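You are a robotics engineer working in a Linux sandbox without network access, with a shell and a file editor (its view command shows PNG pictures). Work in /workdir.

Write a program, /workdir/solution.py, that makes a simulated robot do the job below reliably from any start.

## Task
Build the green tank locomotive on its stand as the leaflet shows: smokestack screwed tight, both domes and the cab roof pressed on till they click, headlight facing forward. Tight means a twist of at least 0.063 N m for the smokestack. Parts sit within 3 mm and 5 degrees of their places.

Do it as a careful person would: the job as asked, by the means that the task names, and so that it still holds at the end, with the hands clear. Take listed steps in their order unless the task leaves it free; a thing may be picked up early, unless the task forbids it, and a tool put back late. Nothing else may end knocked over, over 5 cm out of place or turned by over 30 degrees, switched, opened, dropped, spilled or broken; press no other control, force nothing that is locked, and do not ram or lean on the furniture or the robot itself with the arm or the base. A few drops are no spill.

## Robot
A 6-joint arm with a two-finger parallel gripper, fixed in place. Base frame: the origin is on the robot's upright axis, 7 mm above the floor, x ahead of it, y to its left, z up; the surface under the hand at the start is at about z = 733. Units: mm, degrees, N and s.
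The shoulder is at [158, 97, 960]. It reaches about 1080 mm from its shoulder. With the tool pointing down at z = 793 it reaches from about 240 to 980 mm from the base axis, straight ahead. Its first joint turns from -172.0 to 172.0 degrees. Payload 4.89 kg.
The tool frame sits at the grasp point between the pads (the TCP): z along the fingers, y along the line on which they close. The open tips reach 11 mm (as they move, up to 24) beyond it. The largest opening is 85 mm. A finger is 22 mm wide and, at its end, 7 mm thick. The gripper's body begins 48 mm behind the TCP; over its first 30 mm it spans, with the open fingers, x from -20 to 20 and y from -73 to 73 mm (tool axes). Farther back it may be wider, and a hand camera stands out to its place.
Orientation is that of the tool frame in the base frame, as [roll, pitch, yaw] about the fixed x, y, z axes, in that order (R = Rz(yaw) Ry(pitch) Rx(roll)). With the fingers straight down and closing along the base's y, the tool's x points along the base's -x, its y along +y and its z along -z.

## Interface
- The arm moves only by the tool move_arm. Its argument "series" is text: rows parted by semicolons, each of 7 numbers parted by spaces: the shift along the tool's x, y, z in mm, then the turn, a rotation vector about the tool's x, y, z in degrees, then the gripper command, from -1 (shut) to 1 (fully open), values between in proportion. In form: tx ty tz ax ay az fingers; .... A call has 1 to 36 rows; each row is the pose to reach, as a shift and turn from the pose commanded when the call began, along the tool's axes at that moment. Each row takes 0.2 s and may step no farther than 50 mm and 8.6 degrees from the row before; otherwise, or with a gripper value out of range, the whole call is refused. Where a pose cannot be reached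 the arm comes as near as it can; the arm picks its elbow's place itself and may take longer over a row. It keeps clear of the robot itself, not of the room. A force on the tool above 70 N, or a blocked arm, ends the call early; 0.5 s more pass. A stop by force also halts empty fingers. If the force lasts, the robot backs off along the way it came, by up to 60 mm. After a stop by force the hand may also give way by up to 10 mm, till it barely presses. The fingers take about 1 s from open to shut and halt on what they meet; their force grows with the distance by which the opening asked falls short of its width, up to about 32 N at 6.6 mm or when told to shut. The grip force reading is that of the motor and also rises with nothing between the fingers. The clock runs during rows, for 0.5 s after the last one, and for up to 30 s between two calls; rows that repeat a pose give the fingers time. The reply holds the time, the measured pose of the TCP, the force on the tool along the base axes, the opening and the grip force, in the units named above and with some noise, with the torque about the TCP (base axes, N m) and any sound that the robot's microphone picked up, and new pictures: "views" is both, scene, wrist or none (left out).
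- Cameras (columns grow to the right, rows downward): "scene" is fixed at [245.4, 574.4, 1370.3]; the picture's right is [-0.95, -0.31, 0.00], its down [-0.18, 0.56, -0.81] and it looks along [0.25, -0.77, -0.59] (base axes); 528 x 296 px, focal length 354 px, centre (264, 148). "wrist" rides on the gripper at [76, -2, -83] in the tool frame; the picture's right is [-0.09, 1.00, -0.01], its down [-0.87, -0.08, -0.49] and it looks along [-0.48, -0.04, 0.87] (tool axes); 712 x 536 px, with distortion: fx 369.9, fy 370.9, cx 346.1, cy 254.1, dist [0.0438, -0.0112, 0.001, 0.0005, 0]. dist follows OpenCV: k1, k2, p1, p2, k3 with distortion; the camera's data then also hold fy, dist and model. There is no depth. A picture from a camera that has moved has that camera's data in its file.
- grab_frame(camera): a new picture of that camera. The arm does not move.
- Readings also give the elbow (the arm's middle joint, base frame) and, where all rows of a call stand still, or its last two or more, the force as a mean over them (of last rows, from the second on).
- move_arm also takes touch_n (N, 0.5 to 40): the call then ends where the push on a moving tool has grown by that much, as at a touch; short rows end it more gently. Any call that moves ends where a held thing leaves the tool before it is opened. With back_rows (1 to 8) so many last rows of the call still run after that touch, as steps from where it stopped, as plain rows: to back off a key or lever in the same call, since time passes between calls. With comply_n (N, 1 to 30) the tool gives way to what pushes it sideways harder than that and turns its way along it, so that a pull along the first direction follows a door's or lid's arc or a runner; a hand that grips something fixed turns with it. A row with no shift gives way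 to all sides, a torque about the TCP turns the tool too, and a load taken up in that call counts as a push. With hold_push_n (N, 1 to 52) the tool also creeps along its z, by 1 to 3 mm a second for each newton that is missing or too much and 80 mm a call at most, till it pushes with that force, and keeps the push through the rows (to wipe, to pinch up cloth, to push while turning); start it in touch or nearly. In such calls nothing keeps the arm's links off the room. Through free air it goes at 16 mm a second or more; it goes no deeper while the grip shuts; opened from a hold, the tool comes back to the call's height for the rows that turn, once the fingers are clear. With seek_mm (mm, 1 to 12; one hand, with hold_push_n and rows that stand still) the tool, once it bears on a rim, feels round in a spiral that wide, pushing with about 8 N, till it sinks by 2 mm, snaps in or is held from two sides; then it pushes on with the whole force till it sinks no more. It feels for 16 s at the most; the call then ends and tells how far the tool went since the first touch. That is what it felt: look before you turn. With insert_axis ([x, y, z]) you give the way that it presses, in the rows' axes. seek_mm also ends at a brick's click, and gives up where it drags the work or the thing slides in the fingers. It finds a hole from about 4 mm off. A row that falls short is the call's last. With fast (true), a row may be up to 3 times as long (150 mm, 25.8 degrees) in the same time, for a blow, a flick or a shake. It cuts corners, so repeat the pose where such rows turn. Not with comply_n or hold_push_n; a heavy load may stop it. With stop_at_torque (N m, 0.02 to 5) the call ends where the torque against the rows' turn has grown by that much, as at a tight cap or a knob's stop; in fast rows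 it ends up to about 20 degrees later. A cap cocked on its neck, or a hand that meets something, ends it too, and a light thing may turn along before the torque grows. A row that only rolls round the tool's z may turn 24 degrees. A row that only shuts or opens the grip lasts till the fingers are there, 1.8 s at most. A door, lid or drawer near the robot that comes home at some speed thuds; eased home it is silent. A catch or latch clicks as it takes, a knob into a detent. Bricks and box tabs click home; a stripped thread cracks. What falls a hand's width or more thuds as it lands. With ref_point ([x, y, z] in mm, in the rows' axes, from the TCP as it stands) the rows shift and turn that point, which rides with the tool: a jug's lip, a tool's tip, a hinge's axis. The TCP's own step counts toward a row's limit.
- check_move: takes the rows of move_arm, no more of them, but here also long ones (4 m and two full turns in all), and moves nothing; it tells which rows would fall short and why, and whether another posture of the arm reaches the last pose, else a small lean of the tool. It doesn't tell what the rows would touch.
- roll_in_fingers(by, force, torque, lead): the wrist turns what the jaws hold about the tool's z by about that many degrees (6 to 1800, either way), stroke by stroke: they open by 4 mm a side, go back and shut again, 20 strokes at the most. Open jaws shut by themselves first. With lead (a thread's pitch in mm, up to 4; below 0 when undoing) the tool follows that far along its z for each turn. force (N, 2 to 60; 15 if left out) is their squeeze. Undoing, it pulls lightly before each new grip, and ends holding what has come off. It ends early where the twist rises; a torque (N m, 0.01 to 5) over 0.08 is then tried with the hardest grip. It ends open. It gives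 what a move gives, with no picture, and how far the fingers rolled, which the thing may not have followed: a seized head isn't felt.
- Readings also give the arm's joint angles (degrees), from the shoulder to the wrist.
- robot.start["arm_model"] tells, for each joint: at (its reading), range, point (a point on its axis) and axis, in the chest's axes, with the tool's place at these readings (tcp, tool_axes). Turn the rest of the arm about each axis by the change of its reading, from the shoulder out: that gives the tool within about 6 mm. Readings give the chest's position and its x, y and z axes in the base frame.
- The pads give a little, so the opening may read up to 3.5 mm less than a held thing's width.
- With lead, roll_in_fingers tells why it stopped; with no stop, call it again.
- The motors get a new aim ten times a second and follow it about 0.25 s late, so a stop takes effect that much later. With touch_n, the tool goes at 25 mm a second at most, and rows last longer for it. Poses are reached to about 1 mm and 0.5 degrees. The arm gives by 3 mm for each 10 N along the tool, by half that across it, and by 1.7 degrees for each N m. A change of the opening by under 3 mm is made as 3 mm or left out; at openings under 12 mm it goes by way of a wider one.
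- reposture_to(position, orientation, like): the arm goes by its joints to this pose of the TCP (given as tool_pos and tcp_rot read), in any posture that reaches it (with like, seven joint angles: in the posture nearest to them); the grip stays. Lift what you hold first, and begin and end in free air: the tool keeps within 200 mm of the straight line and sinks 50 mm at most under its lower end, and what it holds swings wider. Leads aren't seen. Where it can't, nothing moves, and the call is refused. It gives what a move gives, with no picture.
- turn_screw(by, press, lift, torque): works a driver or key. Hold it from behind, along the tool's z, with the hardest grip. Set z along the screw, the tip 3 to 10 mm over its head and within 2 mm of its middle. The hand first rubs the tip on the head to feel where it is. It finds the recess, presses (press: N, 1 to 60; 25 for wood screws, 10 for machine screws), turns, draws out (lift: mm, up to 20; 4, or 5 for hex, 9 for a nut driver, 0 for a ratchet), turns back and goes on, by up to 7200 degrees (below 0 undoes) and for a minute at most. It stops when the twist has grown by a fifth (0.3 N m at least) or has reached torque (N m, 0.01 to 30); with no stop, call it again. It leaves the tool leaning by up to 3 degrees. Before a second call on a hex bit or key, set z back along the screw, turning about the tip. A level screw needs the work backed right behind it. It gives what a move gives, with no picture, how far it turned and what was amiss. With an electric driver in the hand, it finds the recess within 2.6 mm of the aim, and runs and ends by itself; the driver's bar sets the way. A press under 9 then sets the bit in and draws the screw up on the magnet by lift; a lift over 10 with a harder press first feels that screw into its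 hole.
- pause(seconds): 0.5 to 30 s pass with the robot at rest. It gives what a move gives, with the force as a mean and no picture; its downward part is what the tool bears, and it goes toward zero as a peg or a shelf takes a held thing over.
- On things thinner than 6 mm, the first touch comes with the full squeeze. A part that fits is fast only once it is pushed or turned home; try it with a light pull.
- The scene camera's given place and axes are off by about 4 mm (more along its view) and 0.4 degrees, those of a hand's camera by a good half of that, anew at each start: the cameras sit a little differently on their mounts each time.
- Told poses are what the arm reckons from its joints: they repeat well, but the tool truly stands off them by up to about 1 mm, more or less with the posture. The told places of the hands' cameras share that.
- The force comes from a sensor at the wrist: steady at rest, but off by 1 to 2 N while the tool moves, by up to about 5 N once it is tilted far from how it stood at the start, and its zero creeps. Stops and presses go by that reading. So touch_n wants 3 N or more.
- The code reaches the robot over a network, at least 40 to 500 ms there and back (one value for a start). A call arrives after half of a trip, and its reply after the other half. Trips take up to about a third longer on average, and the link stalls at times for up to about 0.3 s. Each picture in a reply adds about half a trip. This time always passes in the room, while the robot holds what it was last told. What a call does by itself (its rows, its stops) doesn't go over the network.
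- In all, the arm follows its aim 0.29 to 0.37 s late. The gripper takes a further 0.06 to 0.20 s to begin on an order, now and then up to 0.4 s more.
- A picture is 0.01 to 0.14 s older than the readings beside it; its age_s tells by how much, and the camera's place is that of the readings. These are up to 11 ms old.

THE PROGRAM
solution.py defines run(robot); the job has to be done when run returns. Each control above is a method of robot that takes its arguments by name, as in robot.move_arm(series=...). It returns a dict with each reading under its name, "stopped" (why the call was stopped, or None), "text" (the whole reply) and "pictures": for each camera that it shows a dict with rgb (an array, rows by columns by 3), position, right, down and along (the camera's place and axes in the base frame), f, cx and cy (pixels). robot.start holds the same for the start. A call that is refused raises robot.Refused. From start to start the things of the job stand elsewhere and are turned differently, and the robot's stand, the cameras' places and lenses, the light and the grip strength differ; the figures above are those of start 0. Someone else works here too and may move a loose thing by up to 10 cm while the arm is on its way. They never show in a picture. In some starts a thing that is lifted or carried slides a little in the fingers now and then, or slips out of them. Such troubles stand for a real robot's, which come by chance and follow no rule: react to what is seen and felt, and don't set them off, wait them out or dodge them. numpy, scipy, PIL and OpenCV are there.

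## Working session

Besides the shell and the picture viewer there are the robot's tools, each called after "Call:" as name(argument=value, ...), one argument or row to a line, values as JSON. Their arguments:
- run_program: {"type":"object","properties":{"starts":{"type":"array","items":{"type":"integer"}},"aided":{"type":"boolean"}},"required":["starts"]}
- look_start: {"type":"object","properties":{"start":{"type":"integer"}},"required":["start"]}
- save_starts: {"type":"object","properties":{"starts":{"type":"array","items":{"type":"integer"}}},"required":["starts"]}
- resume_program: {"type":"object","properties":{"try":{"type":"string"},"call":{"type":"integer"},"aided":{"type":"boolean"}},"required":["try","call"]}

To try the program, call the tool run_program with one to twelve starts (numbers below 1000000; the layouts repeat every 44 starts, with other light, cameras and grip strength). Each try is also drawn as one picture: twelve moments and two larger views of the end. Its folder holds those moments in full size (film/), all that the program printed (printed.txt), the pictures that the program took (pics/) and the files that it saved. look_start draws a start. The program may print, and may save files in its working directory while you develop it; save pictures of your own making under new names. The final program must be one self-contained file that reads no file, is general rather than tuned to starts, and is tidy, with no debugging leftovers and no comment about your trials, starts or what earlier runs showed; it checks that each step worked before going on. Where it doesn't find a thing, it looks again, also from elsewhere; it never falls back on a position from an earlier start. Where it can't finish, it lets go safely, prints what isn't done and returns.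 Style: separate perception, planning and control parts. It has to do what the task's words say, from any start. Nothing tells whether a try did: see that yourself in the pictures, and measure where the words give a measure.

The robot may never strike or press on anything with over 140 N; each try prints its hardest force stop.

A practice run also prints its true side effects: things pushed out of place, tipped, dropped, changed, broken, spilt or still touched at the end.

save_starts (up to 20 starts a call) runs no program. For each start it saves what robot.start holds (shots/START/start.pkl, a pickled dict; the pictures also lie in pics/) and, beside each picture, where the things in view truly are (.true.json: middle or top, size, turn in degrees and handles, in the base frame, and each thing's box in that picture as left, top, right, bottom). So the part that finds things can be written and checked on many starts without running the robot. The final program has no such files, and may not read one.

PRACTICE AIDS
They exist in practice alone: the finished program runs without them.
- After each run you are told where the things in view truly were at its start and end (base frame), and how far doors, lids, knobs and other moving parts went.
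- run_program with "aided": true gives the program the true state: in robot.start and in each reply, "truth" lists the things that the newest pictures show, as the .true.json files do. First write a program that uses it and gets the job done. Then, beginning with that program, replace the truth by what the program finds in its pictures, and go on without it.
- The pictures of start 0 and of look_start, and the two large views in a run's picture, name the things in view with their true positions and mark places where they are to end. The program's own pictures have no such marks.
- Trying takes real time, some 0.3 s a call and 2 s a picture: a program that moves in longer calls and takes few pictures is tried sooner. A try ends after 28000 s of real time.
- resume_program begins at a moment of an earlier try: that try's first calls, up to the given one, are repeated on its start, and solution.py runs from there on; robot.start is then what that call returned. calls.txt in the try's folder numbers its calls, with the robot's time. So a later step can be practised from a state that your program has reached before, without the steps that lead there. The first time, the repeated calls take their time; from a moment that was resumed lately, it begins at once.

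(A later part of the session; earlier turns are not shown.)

```bash
cd /workdir && cat src/80_job.py
```

```text
# ======================================================================================
# Control: the job, step by step
# ======================================================================================

HOVER = 42.0            # mm between the hand and a part when it takes its last look
SQUEEZE = 8.0           # mm by which the fingers are told to close on a part
PLAY = 0.25             # mm between a part and its seat
PLACING_LEAN = 25.0     # degrees that the hand may lean when it puts a part on the model
TIGHT = 0.11            # N m, well above the 0.063 that the smokestack needs
STEADYING_PUSH = 12.0   # N that keep the stand from turning along
THREAD_LEAD = 0.8       # mm for each turn
HARDEST_PRESS = 54.0    # N
CLICK = "snap", "click"
EASILY_KNOCKED = TANK, BUNKER, HEADLIGHT
ATTEMPTS, FASTENINGS, UNDOINGS, REPAIRS = 10, 3, 3, 8


class Job:
    """Builds the locomotive, checking each step and starting it anew where it didn't work."""

    def __init__(self, robot):
        self.robot = robot
        self.planner = Planner(robot.start)
        self.arm = Arm(robot, self.planner.kinematics)
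        self.correction = np.eye(4)
        self.site = self.bearing = None
        self.load = None        # what the hand holds, in the tool's frame
        self.trail = None       # where the part in question was last known to be
        self.fastened = set()

    # ---------------------------------------------------------------- moving and looking

    def view(self):
        return View(self.arm.reading, correction=self.correction)

    def go(self, tools, look=True):
        """Move to the first of some poses that a free way leads to, and tell which."""
        arm = self.arm
        for tool in itertools.islice(tools, 8):
            for way in itertools.islice(self.planner.routes(arm.aim, tool, max(arm.width, arm.opening), self.load), 3):
                if arm.can_follow(way):
                    arm.follow(way, 1.0 if self.load is None else 0.6, look)
                    return tool
        raise Setback("the arm has no free way")

    def look_at(self, point, distance, swerve=0.0, slant=5.0, margin=150.0):
        self.arm.opening = FULL_OPENING
        self.go(self.planner.viewpoints(point, distance, self.bearing + swerve, slant, margin))
        return self.view()

    def survey(self, board, rows=(95, -75), swerve=0.0):
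        """Views of the whole board and its surroundings."""
        return [self.look_at(carry(board, (x * (-1) ** k, y, 0)), 310, swerve)
                for k, y in enumerate(rows) for x in (330, 110, -110, -330)]

    def explore(self):
        """Measure the workplace and list the parts that lie there."""
        views = [View(self.robot.start, camera) for camera in ("scene", "wrist")]
        for attempt in range(4):
            try:
                survey = self.measure_site(views, swerve=(0, 20, -20, 40)[attempt])
                look_over(self.site, survey, self.site.board.centre, (470, 290))
                log('found', [(t.kind.name, round(float(t.merit), 2)) for t in self.site.loose])  #DEV
                return
            except Setback as setback:
                log('SETBACK explore', setback)  #DEV
                self.back_off()
                self.planner.site, self.planner.floor = None, NOMINAL_SURFACE + 70
                views += self.look_round(attempt)
        raise Setback("the stand was not found")

    def look_round(self, attempt):
        """Views from high up in other directions."""
        high = pose(self.arm.tool[:3, :3], (*self.robot.start["tool_pos"][:2], NOMINAL_SURFACE + 380))
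        views = []
        for angle in (-60, 0, 60):
            with contextlib.suppress(Setback):
                self.go([pose(turn(Z, angle + 20 * attempt) @ DOWN, high[:3, 3])])
                views.append(self.view())
        return views

    def measure_site(self, views, swerve):
        """Find the board, the stand and the leaflet, and calibrate the hand's camera. Gives the survey's views."""
        planner, board = self.planner, find_board(views)
        if board is None:
            raise Setback("the board was not found")
        self.bearing = heading(-board[:3, 1])
        survey = self.survey(board, swerve=swerve)
        views += survey
        board, scale = fit_board(board, survey)
        stand, leaflet = find_stand(board, scale, survey), find_leaflet(board, scale, survey)
        if stand is None or leaflet is None:
            raise Setback("the stand or the leaflet was not found")
        planner.site, planner.floor = Site(stand, scale, leaflet), stand[2, 3] + TALLEST_PART + 5
        close = [self.look_at(carry(stand, (x, 0, 35)), *look) for x, *look in (
            (0, 170, 90, 43), (50, 140, 0, 48), (0, 200, 0, 0), (-50, 140, 0, 48), (0, 170, -90, 43), (0, 190, 180, 10))]
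        stand, scale, correction, support = calibrate(stand, scale, close + survey)
        log('calibrated', scale, correction[:3, 3], support)  #DEV
        if support < 0.35:
            raise Setback("the stand could not be measured")
        for view in survey:
            view.camera = view.told @ correction
        self.correction, self.site = correction, Site(stand, scale, leaflet)
        planner.site, planner.floor = self.site, self.site.table
        return survey

    # ---------------------------------------------------------------- finding a part

    def candidates(self, kind):
        return sorted((thing for thing in self.site.loose if thing.kind is kind), key=lambda thing: -thing.merit)

    def examine(self, thing, attempt):
        """See from close by what a thing is, and how it and its neighbours lie."""
        radius, twist = thing.body.radius, (0, 25, -25)[attempt % 3]
        views = [self.look_at(thing.centre, 160 + 0.6 * radius, swerve + twist, 26, radius) for swerve in (65, -65)]
        look_over(self.site, views, thing.centre, (radius + 45,) * 2, thing)
        shot(views[0], thing.body, thing.frame, 'locate')  #DEV

    def hunt(self, kind, attempt):
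        """Look for a part round where it was last, among the things that it may pass for, then everywhere."""
        site, trail, self.trail = self.site, self.trail, None
        board = site.board.frame @ shift(y=BOARD_Y * site.scale)
        if trail is not None:
            centre = np.append(trail[:2], board[2, 3])
            look_over(site, [self.look_at(centre, 290, swerve, 12) for swerve in (-50, 50)], centre, (150, 150))
        for rows, swerve, half in (((110, -90), 25, (490, 310)), ((230, 0, -150), -25, (560, 400))):
            for thing in sorted(filter(site.surplus, site.loose), key=lambda thing: thing.merit):
                if thing in site.loose and not self.candidates(kind):
                    with contextlib.suppress(Setback):
                        self.examine(thing, attempt)
            if not self.candidates(kind):
                aside = shift(*turn(Z, 140 * attempt) @ X * min(40, 20 * attempt))
                look_over(site, self.survey(board @ aside, rows, swerve * (-1) ** attempt), board[:3, 3], half)
        if trail is not None: log('  hunted', [(t.kind.name, round(float(t.merit), 2)) for t in site.loose])  #DEV

    def locate(self, kind, attempt):
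        """A part of this kind, measured from close by together with its neighbours."""
        self.site.least_merit = LEAST_MERIT * max(0.65, 1 - 0.07 * attempt)
        self.hunt(kind, attempt)
        choices = self.candidates(kind)
        if not choices:
            raise Setback("it was not found")
        known = choices[attempt // 3 % len(choices)]
        self.trail = known.centre
        self.examine(known, attempt)
        for part in self.candidates(kind):
            if np.linalg.norm(part.centre - known.centre) < 25:
                log(' located', part.merit, self.site.on_board(part.centre)[0], part.frame[2, :3])  #DEV
                return part
        raise Setback("it no longer lies where it was")

    # ---------------------------------------------------------------- handling a part

    def reach(self, tool):
        """Slip the open fingers over a part."""
        arm = self.arm
        if arm.slide(tool[:3, 3] - arm.aim[:3, 3], touch=6, careful=12) and gap(arm.tool, tool)[0] > 2:
            raise Setback("the fingers met something on their way to it")

    def take(self, part, plan):
        """Grip a part and lift it, making sure of where it sits in the hand."""
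        arm, hold = self.arm, inverse(plan.take.part) @ plan.take.tool
        arm.opening, part.frame = plan.take.opening, plan.take.part
        self.go([plan.take.tool @ shift(z=-HOVER)])
        frame = find_again(self.site, part, self.view())
        if frame is None:
            shot(self.view(), part.body, part.frame, 'GONE')  #DEV
            raise Setback("it no longer lies where it was")
        tool = frame @ hold
        arm.follow([tool @ shift(z=-HOVER)])
        self.reach(tool)
        arm.grip(plan.width - SQUEEZE, look=True)
        log('  grip', plan.width, arm.width, arm.reading['finger_force'], arm.force, step_between(tool, arm.tool)[:3])  #DEV
        if not arm.holding or abs(arm.width - plan.width) > 3.5:
            raise Setback("the fingers did not close on it")
        step = step_between(inverse(hold), inverse(arm.tool) @ frame, part.body.centre) * (1, 0, 1, 0, 1, 0)
        load = Thing(part.body, nudged(inverse(hold), step, carry(inverse(hold), part.body.centre)), part.kind)
        load.frame, support = find_in_hand(load, self.view(), (0.5, 0.4, 0.3, 0.7, 1, 1.5))
        if support < HELD and part in self.site.loose:
            raise Setback("it does not sit in the fingers as planned")
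        self.load = load
        self.site.remove(part)
        long = part.body.radius > LONG_PART
        arm.slide(TALLEST_PART * Z, touch=15, look=long)
        self.check_load()
        if long:
            self.inspect_load()

    def draw_out(self, part):
        """Fetch a small part out of a corner where no proper hold fits, and put it down in the open."""
        arm, stance = self.arm, self.planner.rough_hold(part, self.arm.tool)
        if stance is None:
            raise Setback("the hand cannot get at it")
        log(' DRAW out', stance.cost, stance.opening)  #DEV
        with self.trying(stance):
            arm.opening = stance.opening
            self.go([shift(z=HOVER) @ stance.tool], look=False)
            self.reach(stance.tool)
            arm.grip(0)
            self.check_load()
        self.load = Thing(part.body, inverse(arm.tool) @ part.frame, part.kind)
        self.site.remove(part)
        self.back_off()

    def check_load(self):
        if not self.arm.holding:
            raise Setback("it slipped out of the fingers")

    def inspect_load(self):
        """See how the load sits in the hand. Where that can't be made out, it is given slack from then on."""
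        self.check_load()
        load, view = self.load, self.view()
        load.frame, support = find_in_hand(load, view, (0.15, 0.15, 0.15, 0.3, 0.3, 0.3))
        load.slack = 0.6 * load.body.radius * (support < HELD)
        return view

    def hover(self, goal, height):
        """Carry the load to above a goal and look at it there; a long one is looked at higher up first."""
        load = self.load
        for leeway in [0.6 * load.body.radius] * (load.body.radius > LONG_PART) + [0]:
            self.go([shift(z=height + max(leeway, load.slack)) @ goal @ inverse(load.frame)])
            view = self.inspect_load()
        return view

    def let_go(self, opening):
        self.arm.grip(opening)
        self.trail = self.load = None
        self.arm.slide(-HOVER * self.arm.aim[:3, 2], touch=15)

    def set_down(self, stance):
        """Put the load down on the board."""
        arm, load = self.arm, self.load
        self.hover(stance.part, TALLEST_PART)
        tool = stance.part @ inverse(load.frame)
        arm.follow([shift(z=TALLEST_PART + load.slack) @ tool], pace=0.5)
        arm.sink(tool[2, 3] - 8, touch=4, careful=20)
        if arm.tool[2, 3] > tool[2, 3] + 10:
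            arm.sink(tool[2, 3], touch=8, careful=0)
        log('  set down', arm.tool[2, 3] - tool[2, 3])  #DEV
        self.check_load()
        self.site.loose.append(Thing(load.body, stance.part, load.kind, slack=1.5, merit=1.0))
        if arm.tool[2, 3] > tool[2, 3] + 10 + load.slack:
            raise Setback("something lies where it was to be put down")
        self.let_go(stance.opening)

    def insert(self, seat, stance):
        """Lower the load onto its seat until it bears there, turned a trifle to either side if it keeps catching."""
        arm, site, catches = self.arm, self.site, []
        for angle in np.degrees((0, PLAY, -PLAY)) / self.load.body.high[:2].max():
            view = self.hover(stance.part, seat.depth + 8)
            goal = find_host(site, seat, self.load, view) @ inverse(site.host(seat).frame) @ stance.part
            tool = shift(z=seat.proud) @ goal @ turned(Z, angle) @ inverse(self.load.frame)
            if self.load.slack or self.planner.hand_gaps(tool, stance.opening, site.model).min() < -2:
                raise Setback("it has shifted in the fingers")
            arm.follow([shift(z=seat.depth + 5) @ tool], pace=0.5)
            if self.lower(tool, catches):
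                site.put(seat)
                return self.let_go(stance.opening)
            arm.slide(Z * (tool[2, 3] + seat.depth + 10 - arm.aim[2, 3]), touch=25)
        site.misfits.add(seat.kind)
        raise Setback("it would not go on")

    def lower(self, tool, catches):
        """Go down to a pose by touch, trying a little aside wherever the load catches. Tells whether it got there."""
        arm, home = self.arm, tool[:3, 3]
        arm.sounds.clear()
        arm.sink(home[2] - 4, touch=4)
        for _ in range(7):
            catch = arm.tool[:3, 3] - home
            log('  lowered', catch @ self.site.stand.frame[:3, :3], arm.force, arm.sounds[-1])  #DEV
            self.check_load()
            if catch[2] < 1.6 or arm.heard(*CLICK):
                return True
            catches.append(catch)
            arm.hop(home + likeliest_spot(catches))
            if not arm.sink(home[2] + catch[2] - 2.2, touch=3.5) or arm.tool[2, 3] < home[2] + catch[2] - 1:
                arm.sink(home[2] - 4, touch=4)
        arm.sink(home[2] - 4, touch=8)
        log('  pushed', (arm.tool[:3, 3] - home) @ self.site.stand.frame[:3, :3], arm.force, arm.sounds[-1])  #DEV
        return arm.tool[2, 3] < home[2] + 2.5 or arm.heard(*CLICK)

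    # ---------------------------------------------------------------- fastening

    def press(self, part):
        """Press on a part with the shut fingertips until it clicks."""
        arm, top = self.arm, carry(part.frame, Z * part.body.high[2])
        if arm.heard(*CLICK):
            return
        arm.grip(0)
        self.go(self.planner.above(top + Z * (tip_reach(0) + 8), 0, arm.tool), look=False)
        if arm.slide(-13 * Z, touch=4, careful=13):
            for _ in range(10):
                missing = HARDEST_PRESS - arm.force[2]
                if missing < 2 or arm.heard(*CLICK):
                    break
                arm.slide(-Z * np.clip(missing / 3, 1.2, 4), touch=30, careful=4)
            log('  pressed', arm.force, arm.heard('snap'), arm.tool[2, 3] - top[2] - tip_reach(0))  #DEV
        arm.send([shift(z=z) @ arm.aim for z in (5, 10, 15, 20, 30, 40, 50, 50)])
        if not arm.heard(*CLICK):
            raise Setback("it was not heard to click")

    def screw(self, part):
        """Spin a part down its thread with a light grip, until it withstands a slow, firm twist."""
        arm, width = self.arm, 2 * part.body.high[1]
        point = carry(part.frame, Z * (0.35 * part.body.high[2] + tip_reach(width)))
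        arm.opening = width + 12
        tool = shift(z=-30) @ self.go(self.planner.above(point + 30 * Z, arm.opening, arm.tool))
        tool[:2, 3] = fit_built(self.site, part, [self.view()])[0][:2, 3]
        arm.follow([shift(z=20) @ tool])
        if arm.sink(tool[2, 3], touch=6, careful=0):
            raise Setback("the fingers met something on their way to it")
        for force in (5, 5, 5, 6, 7, 8, 9, 9):
            arm.roll(480, force, torque=0.008 * force, lead=THREAD_LEAD)
            log('  rolled', arm.reading['stopped'], arm.reading['fingers rolled'], arm.tool[:3, 3] - tool[:3, 3], arm.sounds[-1])  #DEV
            arm.follow([pose(arm.aim[:3, :3], tool[:3, 3])])
            tight = arm.twist(width - SQUEEZE, TIGHT, STEADYING_PUSH) and not arm.heard("crack")
            if tight or arm.heard("crack"):
                break
        arm.slide(HOVER * Z, touch=15)
        if not tight:
            raise Setback("it did not come tight")

    def fasten(self, seat):
        part = self.site.built[seat]
        (self.screw if seat.fastening == "thread" else self.press)(part)
        part.frame = self.site.place(seat)
        self.fastened.add(seat)

    # ---------------------------------------------------------------- checking

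    def close_views(self, part):
        views = []
        for swerve in (-100, 0, 100):
            with contextlib.suppress(Setback):
                views.append(self.look_at(part.centre, 150 + 0.5 * part.body.radius, swerve, 30, part.body.radius))
        return views or [self.look_at(part.centre, 220)]

    def front_views(self, part):
        backward = heading(-part.frame[:3, 0]) - self.bearing
        return [self.look_at(part.centre, 150, backward + swerve, 48, part.body.radius) for swerve in (-35, 10)]

    def review(self, seats):
        """Measure the model's place anew and check some of its parts, and all that are easily knocked off."""
        site = self.site
        views = [self.look_at(carry(site.stand.frame, 55 * Z), 190, swerve, 33) for swerve in (58, -58)]
        site.move_model(find_model(site, views))
        for seat, part in list(site.built.items()):
            if (not site.carries(seat) and (seat in seats or seat.kind in EASILY_KNOCKED)
                    and seat_support(site, seat, views) < SEATED and not reassess(site, seat, self.close_views(part))):
                self.trail = part.centre

    # ---------------------------------------------------------------- the steps

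    @contextlib.contextmanager
    def trying(self, stance):
        """Have the planner remember a stance that led to a setback."""
        try:
            yield
        except Setback:
            self.planner.failures.append(stance.tool)
            raise

    def put_on(self, seat, attempt):
        """Bring a part to its seat, by way of an open spot if it has to be held differently."""
        arm, planner, site = self.arm, self.planner, self.site
        for _ in range(5):
            part = self.locate(seat.kind, attempt)
            direct = planner.transfer(part, site.place(seat) @ alike(seat.kind), arm.tool, PLACING_LEAN)
            plan = direct or planner.regrasp(part, arm.tool)
            if plan is None:
                part, plan = planner.clear_round(part, arm.tool) or (part, None)
            if plan is None:
                self.draw_out(part)
                continue
            log(' plan' if direct else ' regrasp', plan.width, plan.take.cost, plan.leave.cost, plan.take.opening, plan.leave.opening, (inverse(plan.take.part) @ plan.take.tool)[:3, 2:].T.ravel())  #DEV
            with self.trying(plan.take):
                self.take(part, plan)
            with self.trying(plan.leave):
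                if direct:
                    return self.insert(seat, plan.leave)
                self.set_down(plan.leave)
        raise Setback("it could not be turned the right way up")

    def undo_after(self, seat):
        """Take off the parts of later steps that come off freely, to make room and to keep the leaflet's order."""
        site = self.site
        for other in [other for other in reversed(site.built) if other.step > seat.step and other not in self.fastened]:
            part = site.built[other]
            if not site.carries(other) and (plan := self.planner.regrasp(part, self.arm.tool)):
                log(' undo', other.name)  #DEV
                self.take(part, plan)
                self.set_down(plan.leave)

    def back_off(self):
        """After a setback: get clear of the work, with nothing in the hand."""
        arm = self.arm
        arm.rest()
        if self.load is not None and not arm.holding:
            self.trail, self.load = carry(arm.tool, self.load.centre), None
        if self.load is None and arm.holding:
            arm.grip(arm.width + 8)
        if self.planner.room(arm.tool, arm.width, self.load).min() < 15:
            arm.slide(HOVER * (-arm.tool[:3, 2] if self.load is None else Z), touch=30)
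        if self.load is not None:
            stance = self.planner.way_out(self.load, arm.width, arm.tool)
            if stance is None:
                raise Setback("there is no room to put it down")
            self.set_down(stance)

    def recover(self, seat):
        """After a setback: see how things stand. A part that was lost over its seat may have dropped into it."""
        site = self.site
        carried = self.load is not None and self.load.kind is seat.kind
        self.back_off()
        self.review([seat])
        if (carried and seat not in site.built and self.trail is not None
                and np.linalg.norm((self.trail - site.place(seat)[:3, 3])[:2]) < 25):
            site.put(seat)
            if reassess(site, seat, self.close_views(site.built[seat]), felt=False):
                self.trail = None

    def build(self, seat):
        """One part of the leaflet's steps, from finding it to fastening it."""
        site, reason, fastenings = self.site, None, 0
        for attempt in range(ATTEMPTS):
            log(seat.name, attempt, 'call', self.robot.n, self.arm.reading['time_s'])  #DEV
            try:
                if reason:
                    self.recover(seat)
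                if seat not in site.built:
                    self.fastened.discard(seat)
                    if attempt < UNDOINGS:
                        self.undo_after(seat)
                    self.put_on(seat, attempt)
                    self.review([seat])
                if seat in site.built and seat.kind is HEADLIGHT:
                    check_heading(site, seat, self.front_views(site.built[seat]))
                if seat in site.built and seat.fastening and seat not in self.fastened and fastenings < FASTENINGS:
                    fastenings += 1
                    self.fasten(seat)
                    self.review([seat])
                if seat in site.built:
                    return
                raise Setback("it was not seen in its place")
            except Setback as setback:
                log('SETBACK', setback)  #DEV
                reason = setback
        raise Setback(f"the {seat.name} could not be put on: {reason}")

    def assemble(self):
        """Always see to the first part that isn't in its place, and look the whole model over at the end."""
        for _ in range(len(LEAFLET) + REPAIRS):
            self.build(self.missing[0])
            if not self.missing:
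                self.review([seat for seat in LEAFLET if seat.host])
            if not self.missing:
                return

    @property
    def missing(self):
        return [seat for seat in LEAFLET if self.site is None or seat not in self.site.built]

    def withdraw(self):
        for _ in range(3):
            with contextlib.suppress(Setback):
                self.back_off()
                if self.site:
                    self.look_at(carry(self.site.stand.frame, (0, 0, 60)), 330, 0, 42)
                return

    def run(self):
        faults = []
        try:
            self.explore()
            self.assemble()
        except Setback as setback:
            faults.append(str(setback))
        self.withdraw()
        faults += [f"the {seat.name} is not fastened" for seat in LEAFLET
                   if seat.fastening and seat not in self.fastened and seat not in self.missing]
        if self.missing:
            faults.append("still to be put on: " + ", ".join(seat.name for seat in self.missing))
        print("Not done: " + "; ".join(faults) + "." if faults else "The locomotive is built.")


def run(robot):
    Job(robot).run()
```

```bash
cd /workdir && cat src/70_control.py; cat dev/record.py; cat dev/rep.py
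```

```text
# ======================================================================================
# Control: moving the arm and the fingers
# ======================================================================================

class Setback(Exception):
    """A step did not work out; the job takes a new look and tries again."""


class Arm:
    """Turns poses into rows for the robot and keeps its newest readings."""

    ROW_MM, ROW_DEGREES, ROWS = 42.0, 7.6, 36
    FIRM_GRIP = 35.0        # N under which the pads slip when they twist

    def __init__(self, robot, kinematics):
        self.robot, self.kinematics = robot, kinematics
        self.opening = FULL_OPENING
        self.reading = robot.start
        self.aim = self.tool    # the commanded pose, round which the tool's own scatters a little
        self.sounds = []

    @property
    def tool(self):
        return tool_pose(self.reading)

    @property
    def width(self):
        return self.reading["width"]

    @property
    def force(self):
        return np.array(self.reading["ft_force"])

    @property
    def squeeze(self):
        return self.reading["finger_force"]

    @property
    def holding(self):
        """Whether something keeps the fingers from closing as far as they were told."""
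        return self.width > self.opening + 2.5

    def heard(self, *words):
        return any(word in sound for sound in self.sounds for word in words)

    def series(self, targets):
        back, rows, previous = inverse(self.aim), [], np.zeros(3)
        grip = float(np.clip(2 * self.opening / FULL_OPENING - 1, -1, 1))
        for step in back @ np.array(targets):
            short = turn_vector(step[:3, :3])
            previous = min((short, short - 360 * unit(short)), key=lambda v: np.linalg.norm(v - previous))
            rows.append(" ".join(f"{v:.3f}" for v in (*step[:3, 3], *previous, grip)))
        return ";".join(rows)

    def call(self, control, **arguments):
        try:
            self.reading = control(**arguments)
        except self.robot.Refused as refusal:
            raise Setback(f"the robot refused a move ({refusal})") from refusal
        self.sounds.append(str(self.reading.get("heard", "")))
        return self.reading

    def send(self, targets, look=False, **options):
        """Move through some poses, a row for each. Tells why the move was stopped, if it was."""
        reply = self.call(self.robot.move_arm, series=self.series(targets), views="wrist" if look else "none", **options)
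        self.aim = self.tool if reply["stopped"] or "out of reach" in reply["text"] else targets[-1]
        return reply["stopped"] or ""

    def leg(self, a, b, pace=1.0, settle=True):
        """Rows from a to b, slowing down at the end if the tool is to come to rest there."""
        fine = [self.kinematics.between(a, b, share) for share in np.linspace(0, 1, 9)]
        steps = np.array([gap(p, q) for p, q in zip(fine, fine[1:])]).max(axis=0) * 8
        rows = max(steps[0] / self.ROW_MM, steps[1] / self.ROW_DEGREES) / pace
        weights = np.ones(max(1, math.ceil(rows)))
        if settle and rows * pace > 0.3:
            weights = np.append(np.ones(max(1, math.ceil(rows - 0.5))), [0.4, 0.1])
        return [self.kinematics.between(a, b, s) for s in np.cumsum(weights) / weights.sum()]

    def rows(self, waypoints, pace=1.0):
        stops = [self.aim, *waypoints]
        return [row for a, b in zip(stops, stops[1:]) for row in self.leg(a, b, pace)]

    def can_follow(self, waypoints):
        """Ask the robot whether it would reach every pose on the way."""
        rows = self.rows(waypoints)
        rows = rows[::-1][::math.ceil(len(rows) / self.ROWS)][::-1]
        try:
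            return "short" not in self.robot.check_move(series=self.series(rows))["text"]
        except self.robot.Refused:
            return False

    def follow(self, waypoints, pace=1.0, look=False):
        """Move through free air; a stop or a pose out of reach is a setback."""
        rows = self.rows(waypoints, pace) + [waypoints[-1]]
        while rows:
            count = len(rows) if len(rows) <= self.ROWS else min(self.ROWS - 1, len(rows) - 5)
            batch, rows = rows[:count], rows[count:]
            stopped = self.send(batch + batch[-1:] * bool(rows), look and not rows)
            distance, angle = gap(self.tool, batch[-1])
            trust = 0.2 if distance < 1.3 and angle < 0.7 else 1.0
            self.aim = nudged(self.aim, trust * step_between(self.aim, self.tool), self.aim[:3, 3])
            if stopped or distance > 8 or angle > 2.5:
                raise Setback(f"the arm fell short of its aim ({stopped})")
            if rows:
                rows = self.leg(self.aim, rows[0], settle=False) + rows[1:]

    def rest(self, look=False):
        self.send([self.aim] * 3, look)

    def grip(self, opening, look=False):
        self.opening = opening
        self.rest(look)

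    def slide(self, travel, touch, careful=0.0, look=False):
        """Move straight, the last careful mm slowly, until the push has grown by touch N. Tells whether it did."""
        start, length, way = self.aim, float(np.linalg.norm(travel)), unit(travel)
        brisk = max(length - careful, 0)
        marks = np.linspace(0, brisk, min(math.ceil(brisk / 4.5), self.ROWS // 2) + 1)[1:]
        slow = min(math.ceil((length - brisk) / 1.2), self.ROWS - 1 - len(marks))
        marks = [*marks, *np.linspace(brisk, length, slow + 1)[1:], length]
        stopped = self.send([shift(*way * mark) @ start for mark in marks], look, touch_n=touch)
        if "row's line" in stopped:
            self.aim = shift(*way * ((self.tool - start)[:3, 3] @ way)) @ start
        return bool(stopped)

    def sink(self, height, touch, careful=60.0):
        """Go straight down toward a height until the push has grown by touch N."""
        return self.slide(Z * (height - self.aim[2, 3]), touch, careful)

    def hop(self, point):
        """Lift a little and move across to just above a point."""
        over = pose(self.aim[:3, :3], point + 3 * Z)
        self.send([shift(z=3) @ self.aim] * 2 + [over] * 2)

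    def roll(self, degrees, force, torque, lead):
        """Spin what stands between the fingers, until the twist rises to a torque."""
        self.call(self.robot.roll_in_fingers, by=degrees, force=force, torque=torque, lead=lead)
        self.opening, self.aim = self.width, self.tool

    def twist(self, width, torque, push):
        """Grip what stands between the fingers, bear down and turn it slowly. Tells whether it withstood a torque."""
        start, opening = self.aim, self.opening
        self.grip(width)
        if self.squeeze < self.FIRM_GRIP:
            self.grip(0)
        push = float(np.clip(self.squeeze / 4, 1, push))
        rows = [start @ turned(Z, 0.7 * max(0, row)) for row in range(-3, self.ROWS - 3)]
        withstood = self.holding and "torque grew" in self.send(rows, hold_push_n=push, stop_at_torque=torque)
        self.aim = self.tool
        log('  twisted', self.width, self.squeeze, gap(start, self.tool), self.reading['stopped'], self.reading['ft_torque'], self.force)  #DEV
        self.grip(opening)
        self.follow([self.aim @ shift(z=-9)])
        self.follow([start @ shift(z=-5), start])
        return withstood
import pickle as _pk, time as _tm, traceback as _tb
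_LOG=open('log.txt','w'); _REC=open('rec.pkl','wb'); _T0=_tm.time(); np.set_printoptions(precision=2,suppress=True,linewidth=200)
def log(*a): print(*a,file=_LOG,flush=True)
class Recorder:
    def __init__(s,robot):
        s.robot=robot; s.Refused=robot.Refused; s.n=0; s.start=robot.start; s.save('start',{},robot.start)
    def save(s,name,kw,r):
        q=dict(r)
        if q.get('pictures'): q['pictures']={c:{k:v for k,v in p.items() if k!='rgb'} for c,p in q['pictures'].items()}
        _pk.dump((s.n,name,kw,q),_REC); _REC.flush()
    def __getattr__(s,name):
        def call(**kw):
            s.n+=1
            try: r=getattr(s.robot,name)(**kw)
            except s.Refused as e:
                s.save(name,kw,{'refused':str(e)}); log(s.n,'REFUSED',name,e); raise
            s.save(name,kw,r); return r
        return call
_SHOTS=[]
def log(*a): print(*[round(float(v),2) if isinstance(v,(float,np.floating)) else np.array(v) if isinstance(v,tuple) else v for v in a],file=_LOG,flush=True)
def shot(view,body,frame,tag,others=(),n=200):
    im=(255*(view.rgb[:,:,::-1]/255)**0.75).astype(np.uint8)
    p=view.pixels(carry(frame,body.corners)); p=np.clip(p,0,view.size); c=(p.min(0)+p.max(0))/2; z=n/((p.max(0)-p.min(0)).max()*1.2+40)
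    A=np.array([[z,0,n/2-c[0]*z],[0,z,n/2-c[1]*z]]); im=np.ascontiguousarray(cv2.warpAffine(im,A,(n,n),flags=cv2.INTER_AREA))
    o=Outline(view,body,frame,3,others)
    if len(o.points):
        for p,w in list(zip(o.pixels@A[:,:2].T+A[:,2],o.residuals(frame,1)[3]))[::2]: cv2.circle(im,tuple((p*8).astype(int)),4,(255,255,0) if w>0.25 else (0,0,255),-1,cv2.LINE_AA,3)
    cv2.putText(im,f'{_ROBOT.n} {tag}',(2,12),0,0.45,(255,0,255),1); _SHOTS.append(im)
def _sheets():
    for k in range(0,len(_SHOTS),48):
        L=_SHOTS[k:k+48]; L=L+[L[0]*0]*(-len(L)%8); cv2.imwrite(f'sheet{k//48}.jpg',np.vstack([np.hstack(L[i:i+8]) for i in range(0,len(L),8)]))
_run=run
def run(robot):
    global _ROBOT
    _ROBOT=Recorder(robot)
    try: _run(_ROBOT)
    except Exception: log(_tb.format_exc()); print(_tb.format_exc()[-600:])
    finally: import resource; _m=resource.getrusage(0); _sheets(); log('END',_ROBOT.n,_tm.time()-_T0,'MB',_m.ru_maxrss//1000,'cpu',_m.ru_utime)
import glob as _gl
_K={k.name:k for k in LARGEST_FIRST}; _S={s.name:s for s in LEAFLET}
_build,_explore,_init=Job.build,Job.explore,Job.__init__
def _b(self,seat):
    s=self.site
    _pk.dump(dict(t=self.arm.reading['time_s'],C=self.correction,bearing=self.bearing,F=s.stand.frame,B=s.board.frame,fast=[k.name for k in self.fastened],scale=s.scale,L=s.leaflet.frame,opening=self.arm.opening,start=self.first,
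        loose=[(t.kind.name,t.frame,t.merit) for t in s.loose],built=[(k.name,t.frame) for k,t in s.built.items()],mat=s.mat,wood=s.wood,pos=self.arm.reading['tool_pos']),open(f'state_{self.robot.n}.pkl','wb'))
    return _build(self,seat)
def _i(self,robot):
    self.state=None; self.first={k:v for k,v in robot.start.items() if k!='pictures'}
    if robot.start['time_s']>0:
        for f in sorted(_gl.glob('/workdir/runs/*/state_*.pkl'))[::-1]:
            d=_pk.load(open(f,'rb'))
            if abs(d['t']-robot.start['time_s'])<3 and np.allclose(d['pos'],robot.start['tool_pos'],atol=1.5): self.state=d; break
        real=robot.start; robot.start=self.first=self.state['start']; _init(self,robot); self.arm.reading=robot.start=real; self.arm.aim=self.arm.tool
    else:
        self.first['pictures']={c:{k:v for k,v in p.items() if k!='rgb'} for c,p in robot.start['pictures'].items()}; _init(self,robot)
def _e(self):
    d=self.state
    if d is None: return _explore(self)
    s=Site(d.get('B',d['F']),d['scale'],Thing(Body([box(PAPER, LEAFLET_HALF, (-LEAFLET_HEIGHT, 0), (-4, 0))], spacing=8),d['L'],slack=4)); s.mat,s.wood=d['mat'],d['wood']; s.stand.frame=d['F']; self.fastened={_S[n] for n in d.get('fast',[n for n,f in d['built'] if _S[n].fastening])}
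    s.loose=[Thing(s.bodies[_K[n]],f,_K[n],1.5,m) for n,f,m in d['loose']]; s.built={_S[n]:Thing(s.bodies[_S[n].kind],f,_S[n].kind) for n,f in d['built']}
    self.planner.site=self.site=s; self.planner.floor=s.table; self.correction=d['C']; self.bearing=d['bearing']; self.arm.opening=d['opening']
Job.build,Job.explore,Job.__init__=_b,_e,_i
"""python dev/rep.py prefix..: the notable lines of the logs"""
import sys,re,glob,numpy as np
np.set_printoptions(precision=1,suppress=True,linewidth=200)
def nums(l): return np.array(list(map(float,re.findall(r'-?\d+\.\d*(?:e[-+]\d+)?',l))))
for f in sorted(sum([glob.glob(f'/workdir/runs/{p}*/log.txt') for p in sys.argv[1:]],[])):
    L=open(f).read().splitlines(); print('==',f.split('/')[3],L[0],L[-1]); out=[]; seat=''; low=[]
    def flush():
        global out
        if out: print(' ',seat,':',' | '.join(out))
        out=[]
    for l in L[1:]:
        w=l.split()[0] if l.split() else ''
        if w not in('lowered','pushed') and low:
            if len(low)>1: out.append('low '+' '.join(str(v).replace('  ',' ') for v in low))
            low=[]
        if ' call ' in l: flush(); seat=l.rsplit(' ',1)[0].replace(' call ','@')
        elif w=='found': print('  found',l.count('(')) if l.count('(')!=16 else 0
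        elif w in('lowered','pushed'): low.append(nums(l)[:3])
        elif w in('SETBACK','REASSESS','undo') or 'REFUSED' in l or 'Error' in l or 'File' in l: out.append(l.strip()[:140])
        elif w=='heading': out.append(l.strip())
        elif w=='regrasp': out.append('regrasp')
        elif w=='hand' and l.rstrip().endswith(('SUNK','SLID')): n=nums(l); out.append(f'{l.split()[-1]} {n[[6,8,10]]} {n[12:].round(2).tolist()}')
        elif w=='model':
            n=nums(l)
            if np.hypot(*n[:2])>0.8 or abs(n[2])>0.6 or n[3]<0.48: out.append(f'model {n[:3]} {n[3]}') if not(out and out[-1].startswith('model')) else 0
        elif w=='seated' and nums(l)[2]<0.48: out.append(l.strip())
        elif w=='located' and nums(l)[0]<0.42: out.append(l.strip())
        elif w=='rolled': out.append('rolled '+('T' if 'rose' in l else '')+str(nums(l)[0]))
        elif w=='twisted': out.append('tw '+('T' if 'grew' in l else '')+str(nums(l)[[1,3]]))
        elif w.isupper() and w!='END': out.append(l.strip()[:140])
    flush()
```

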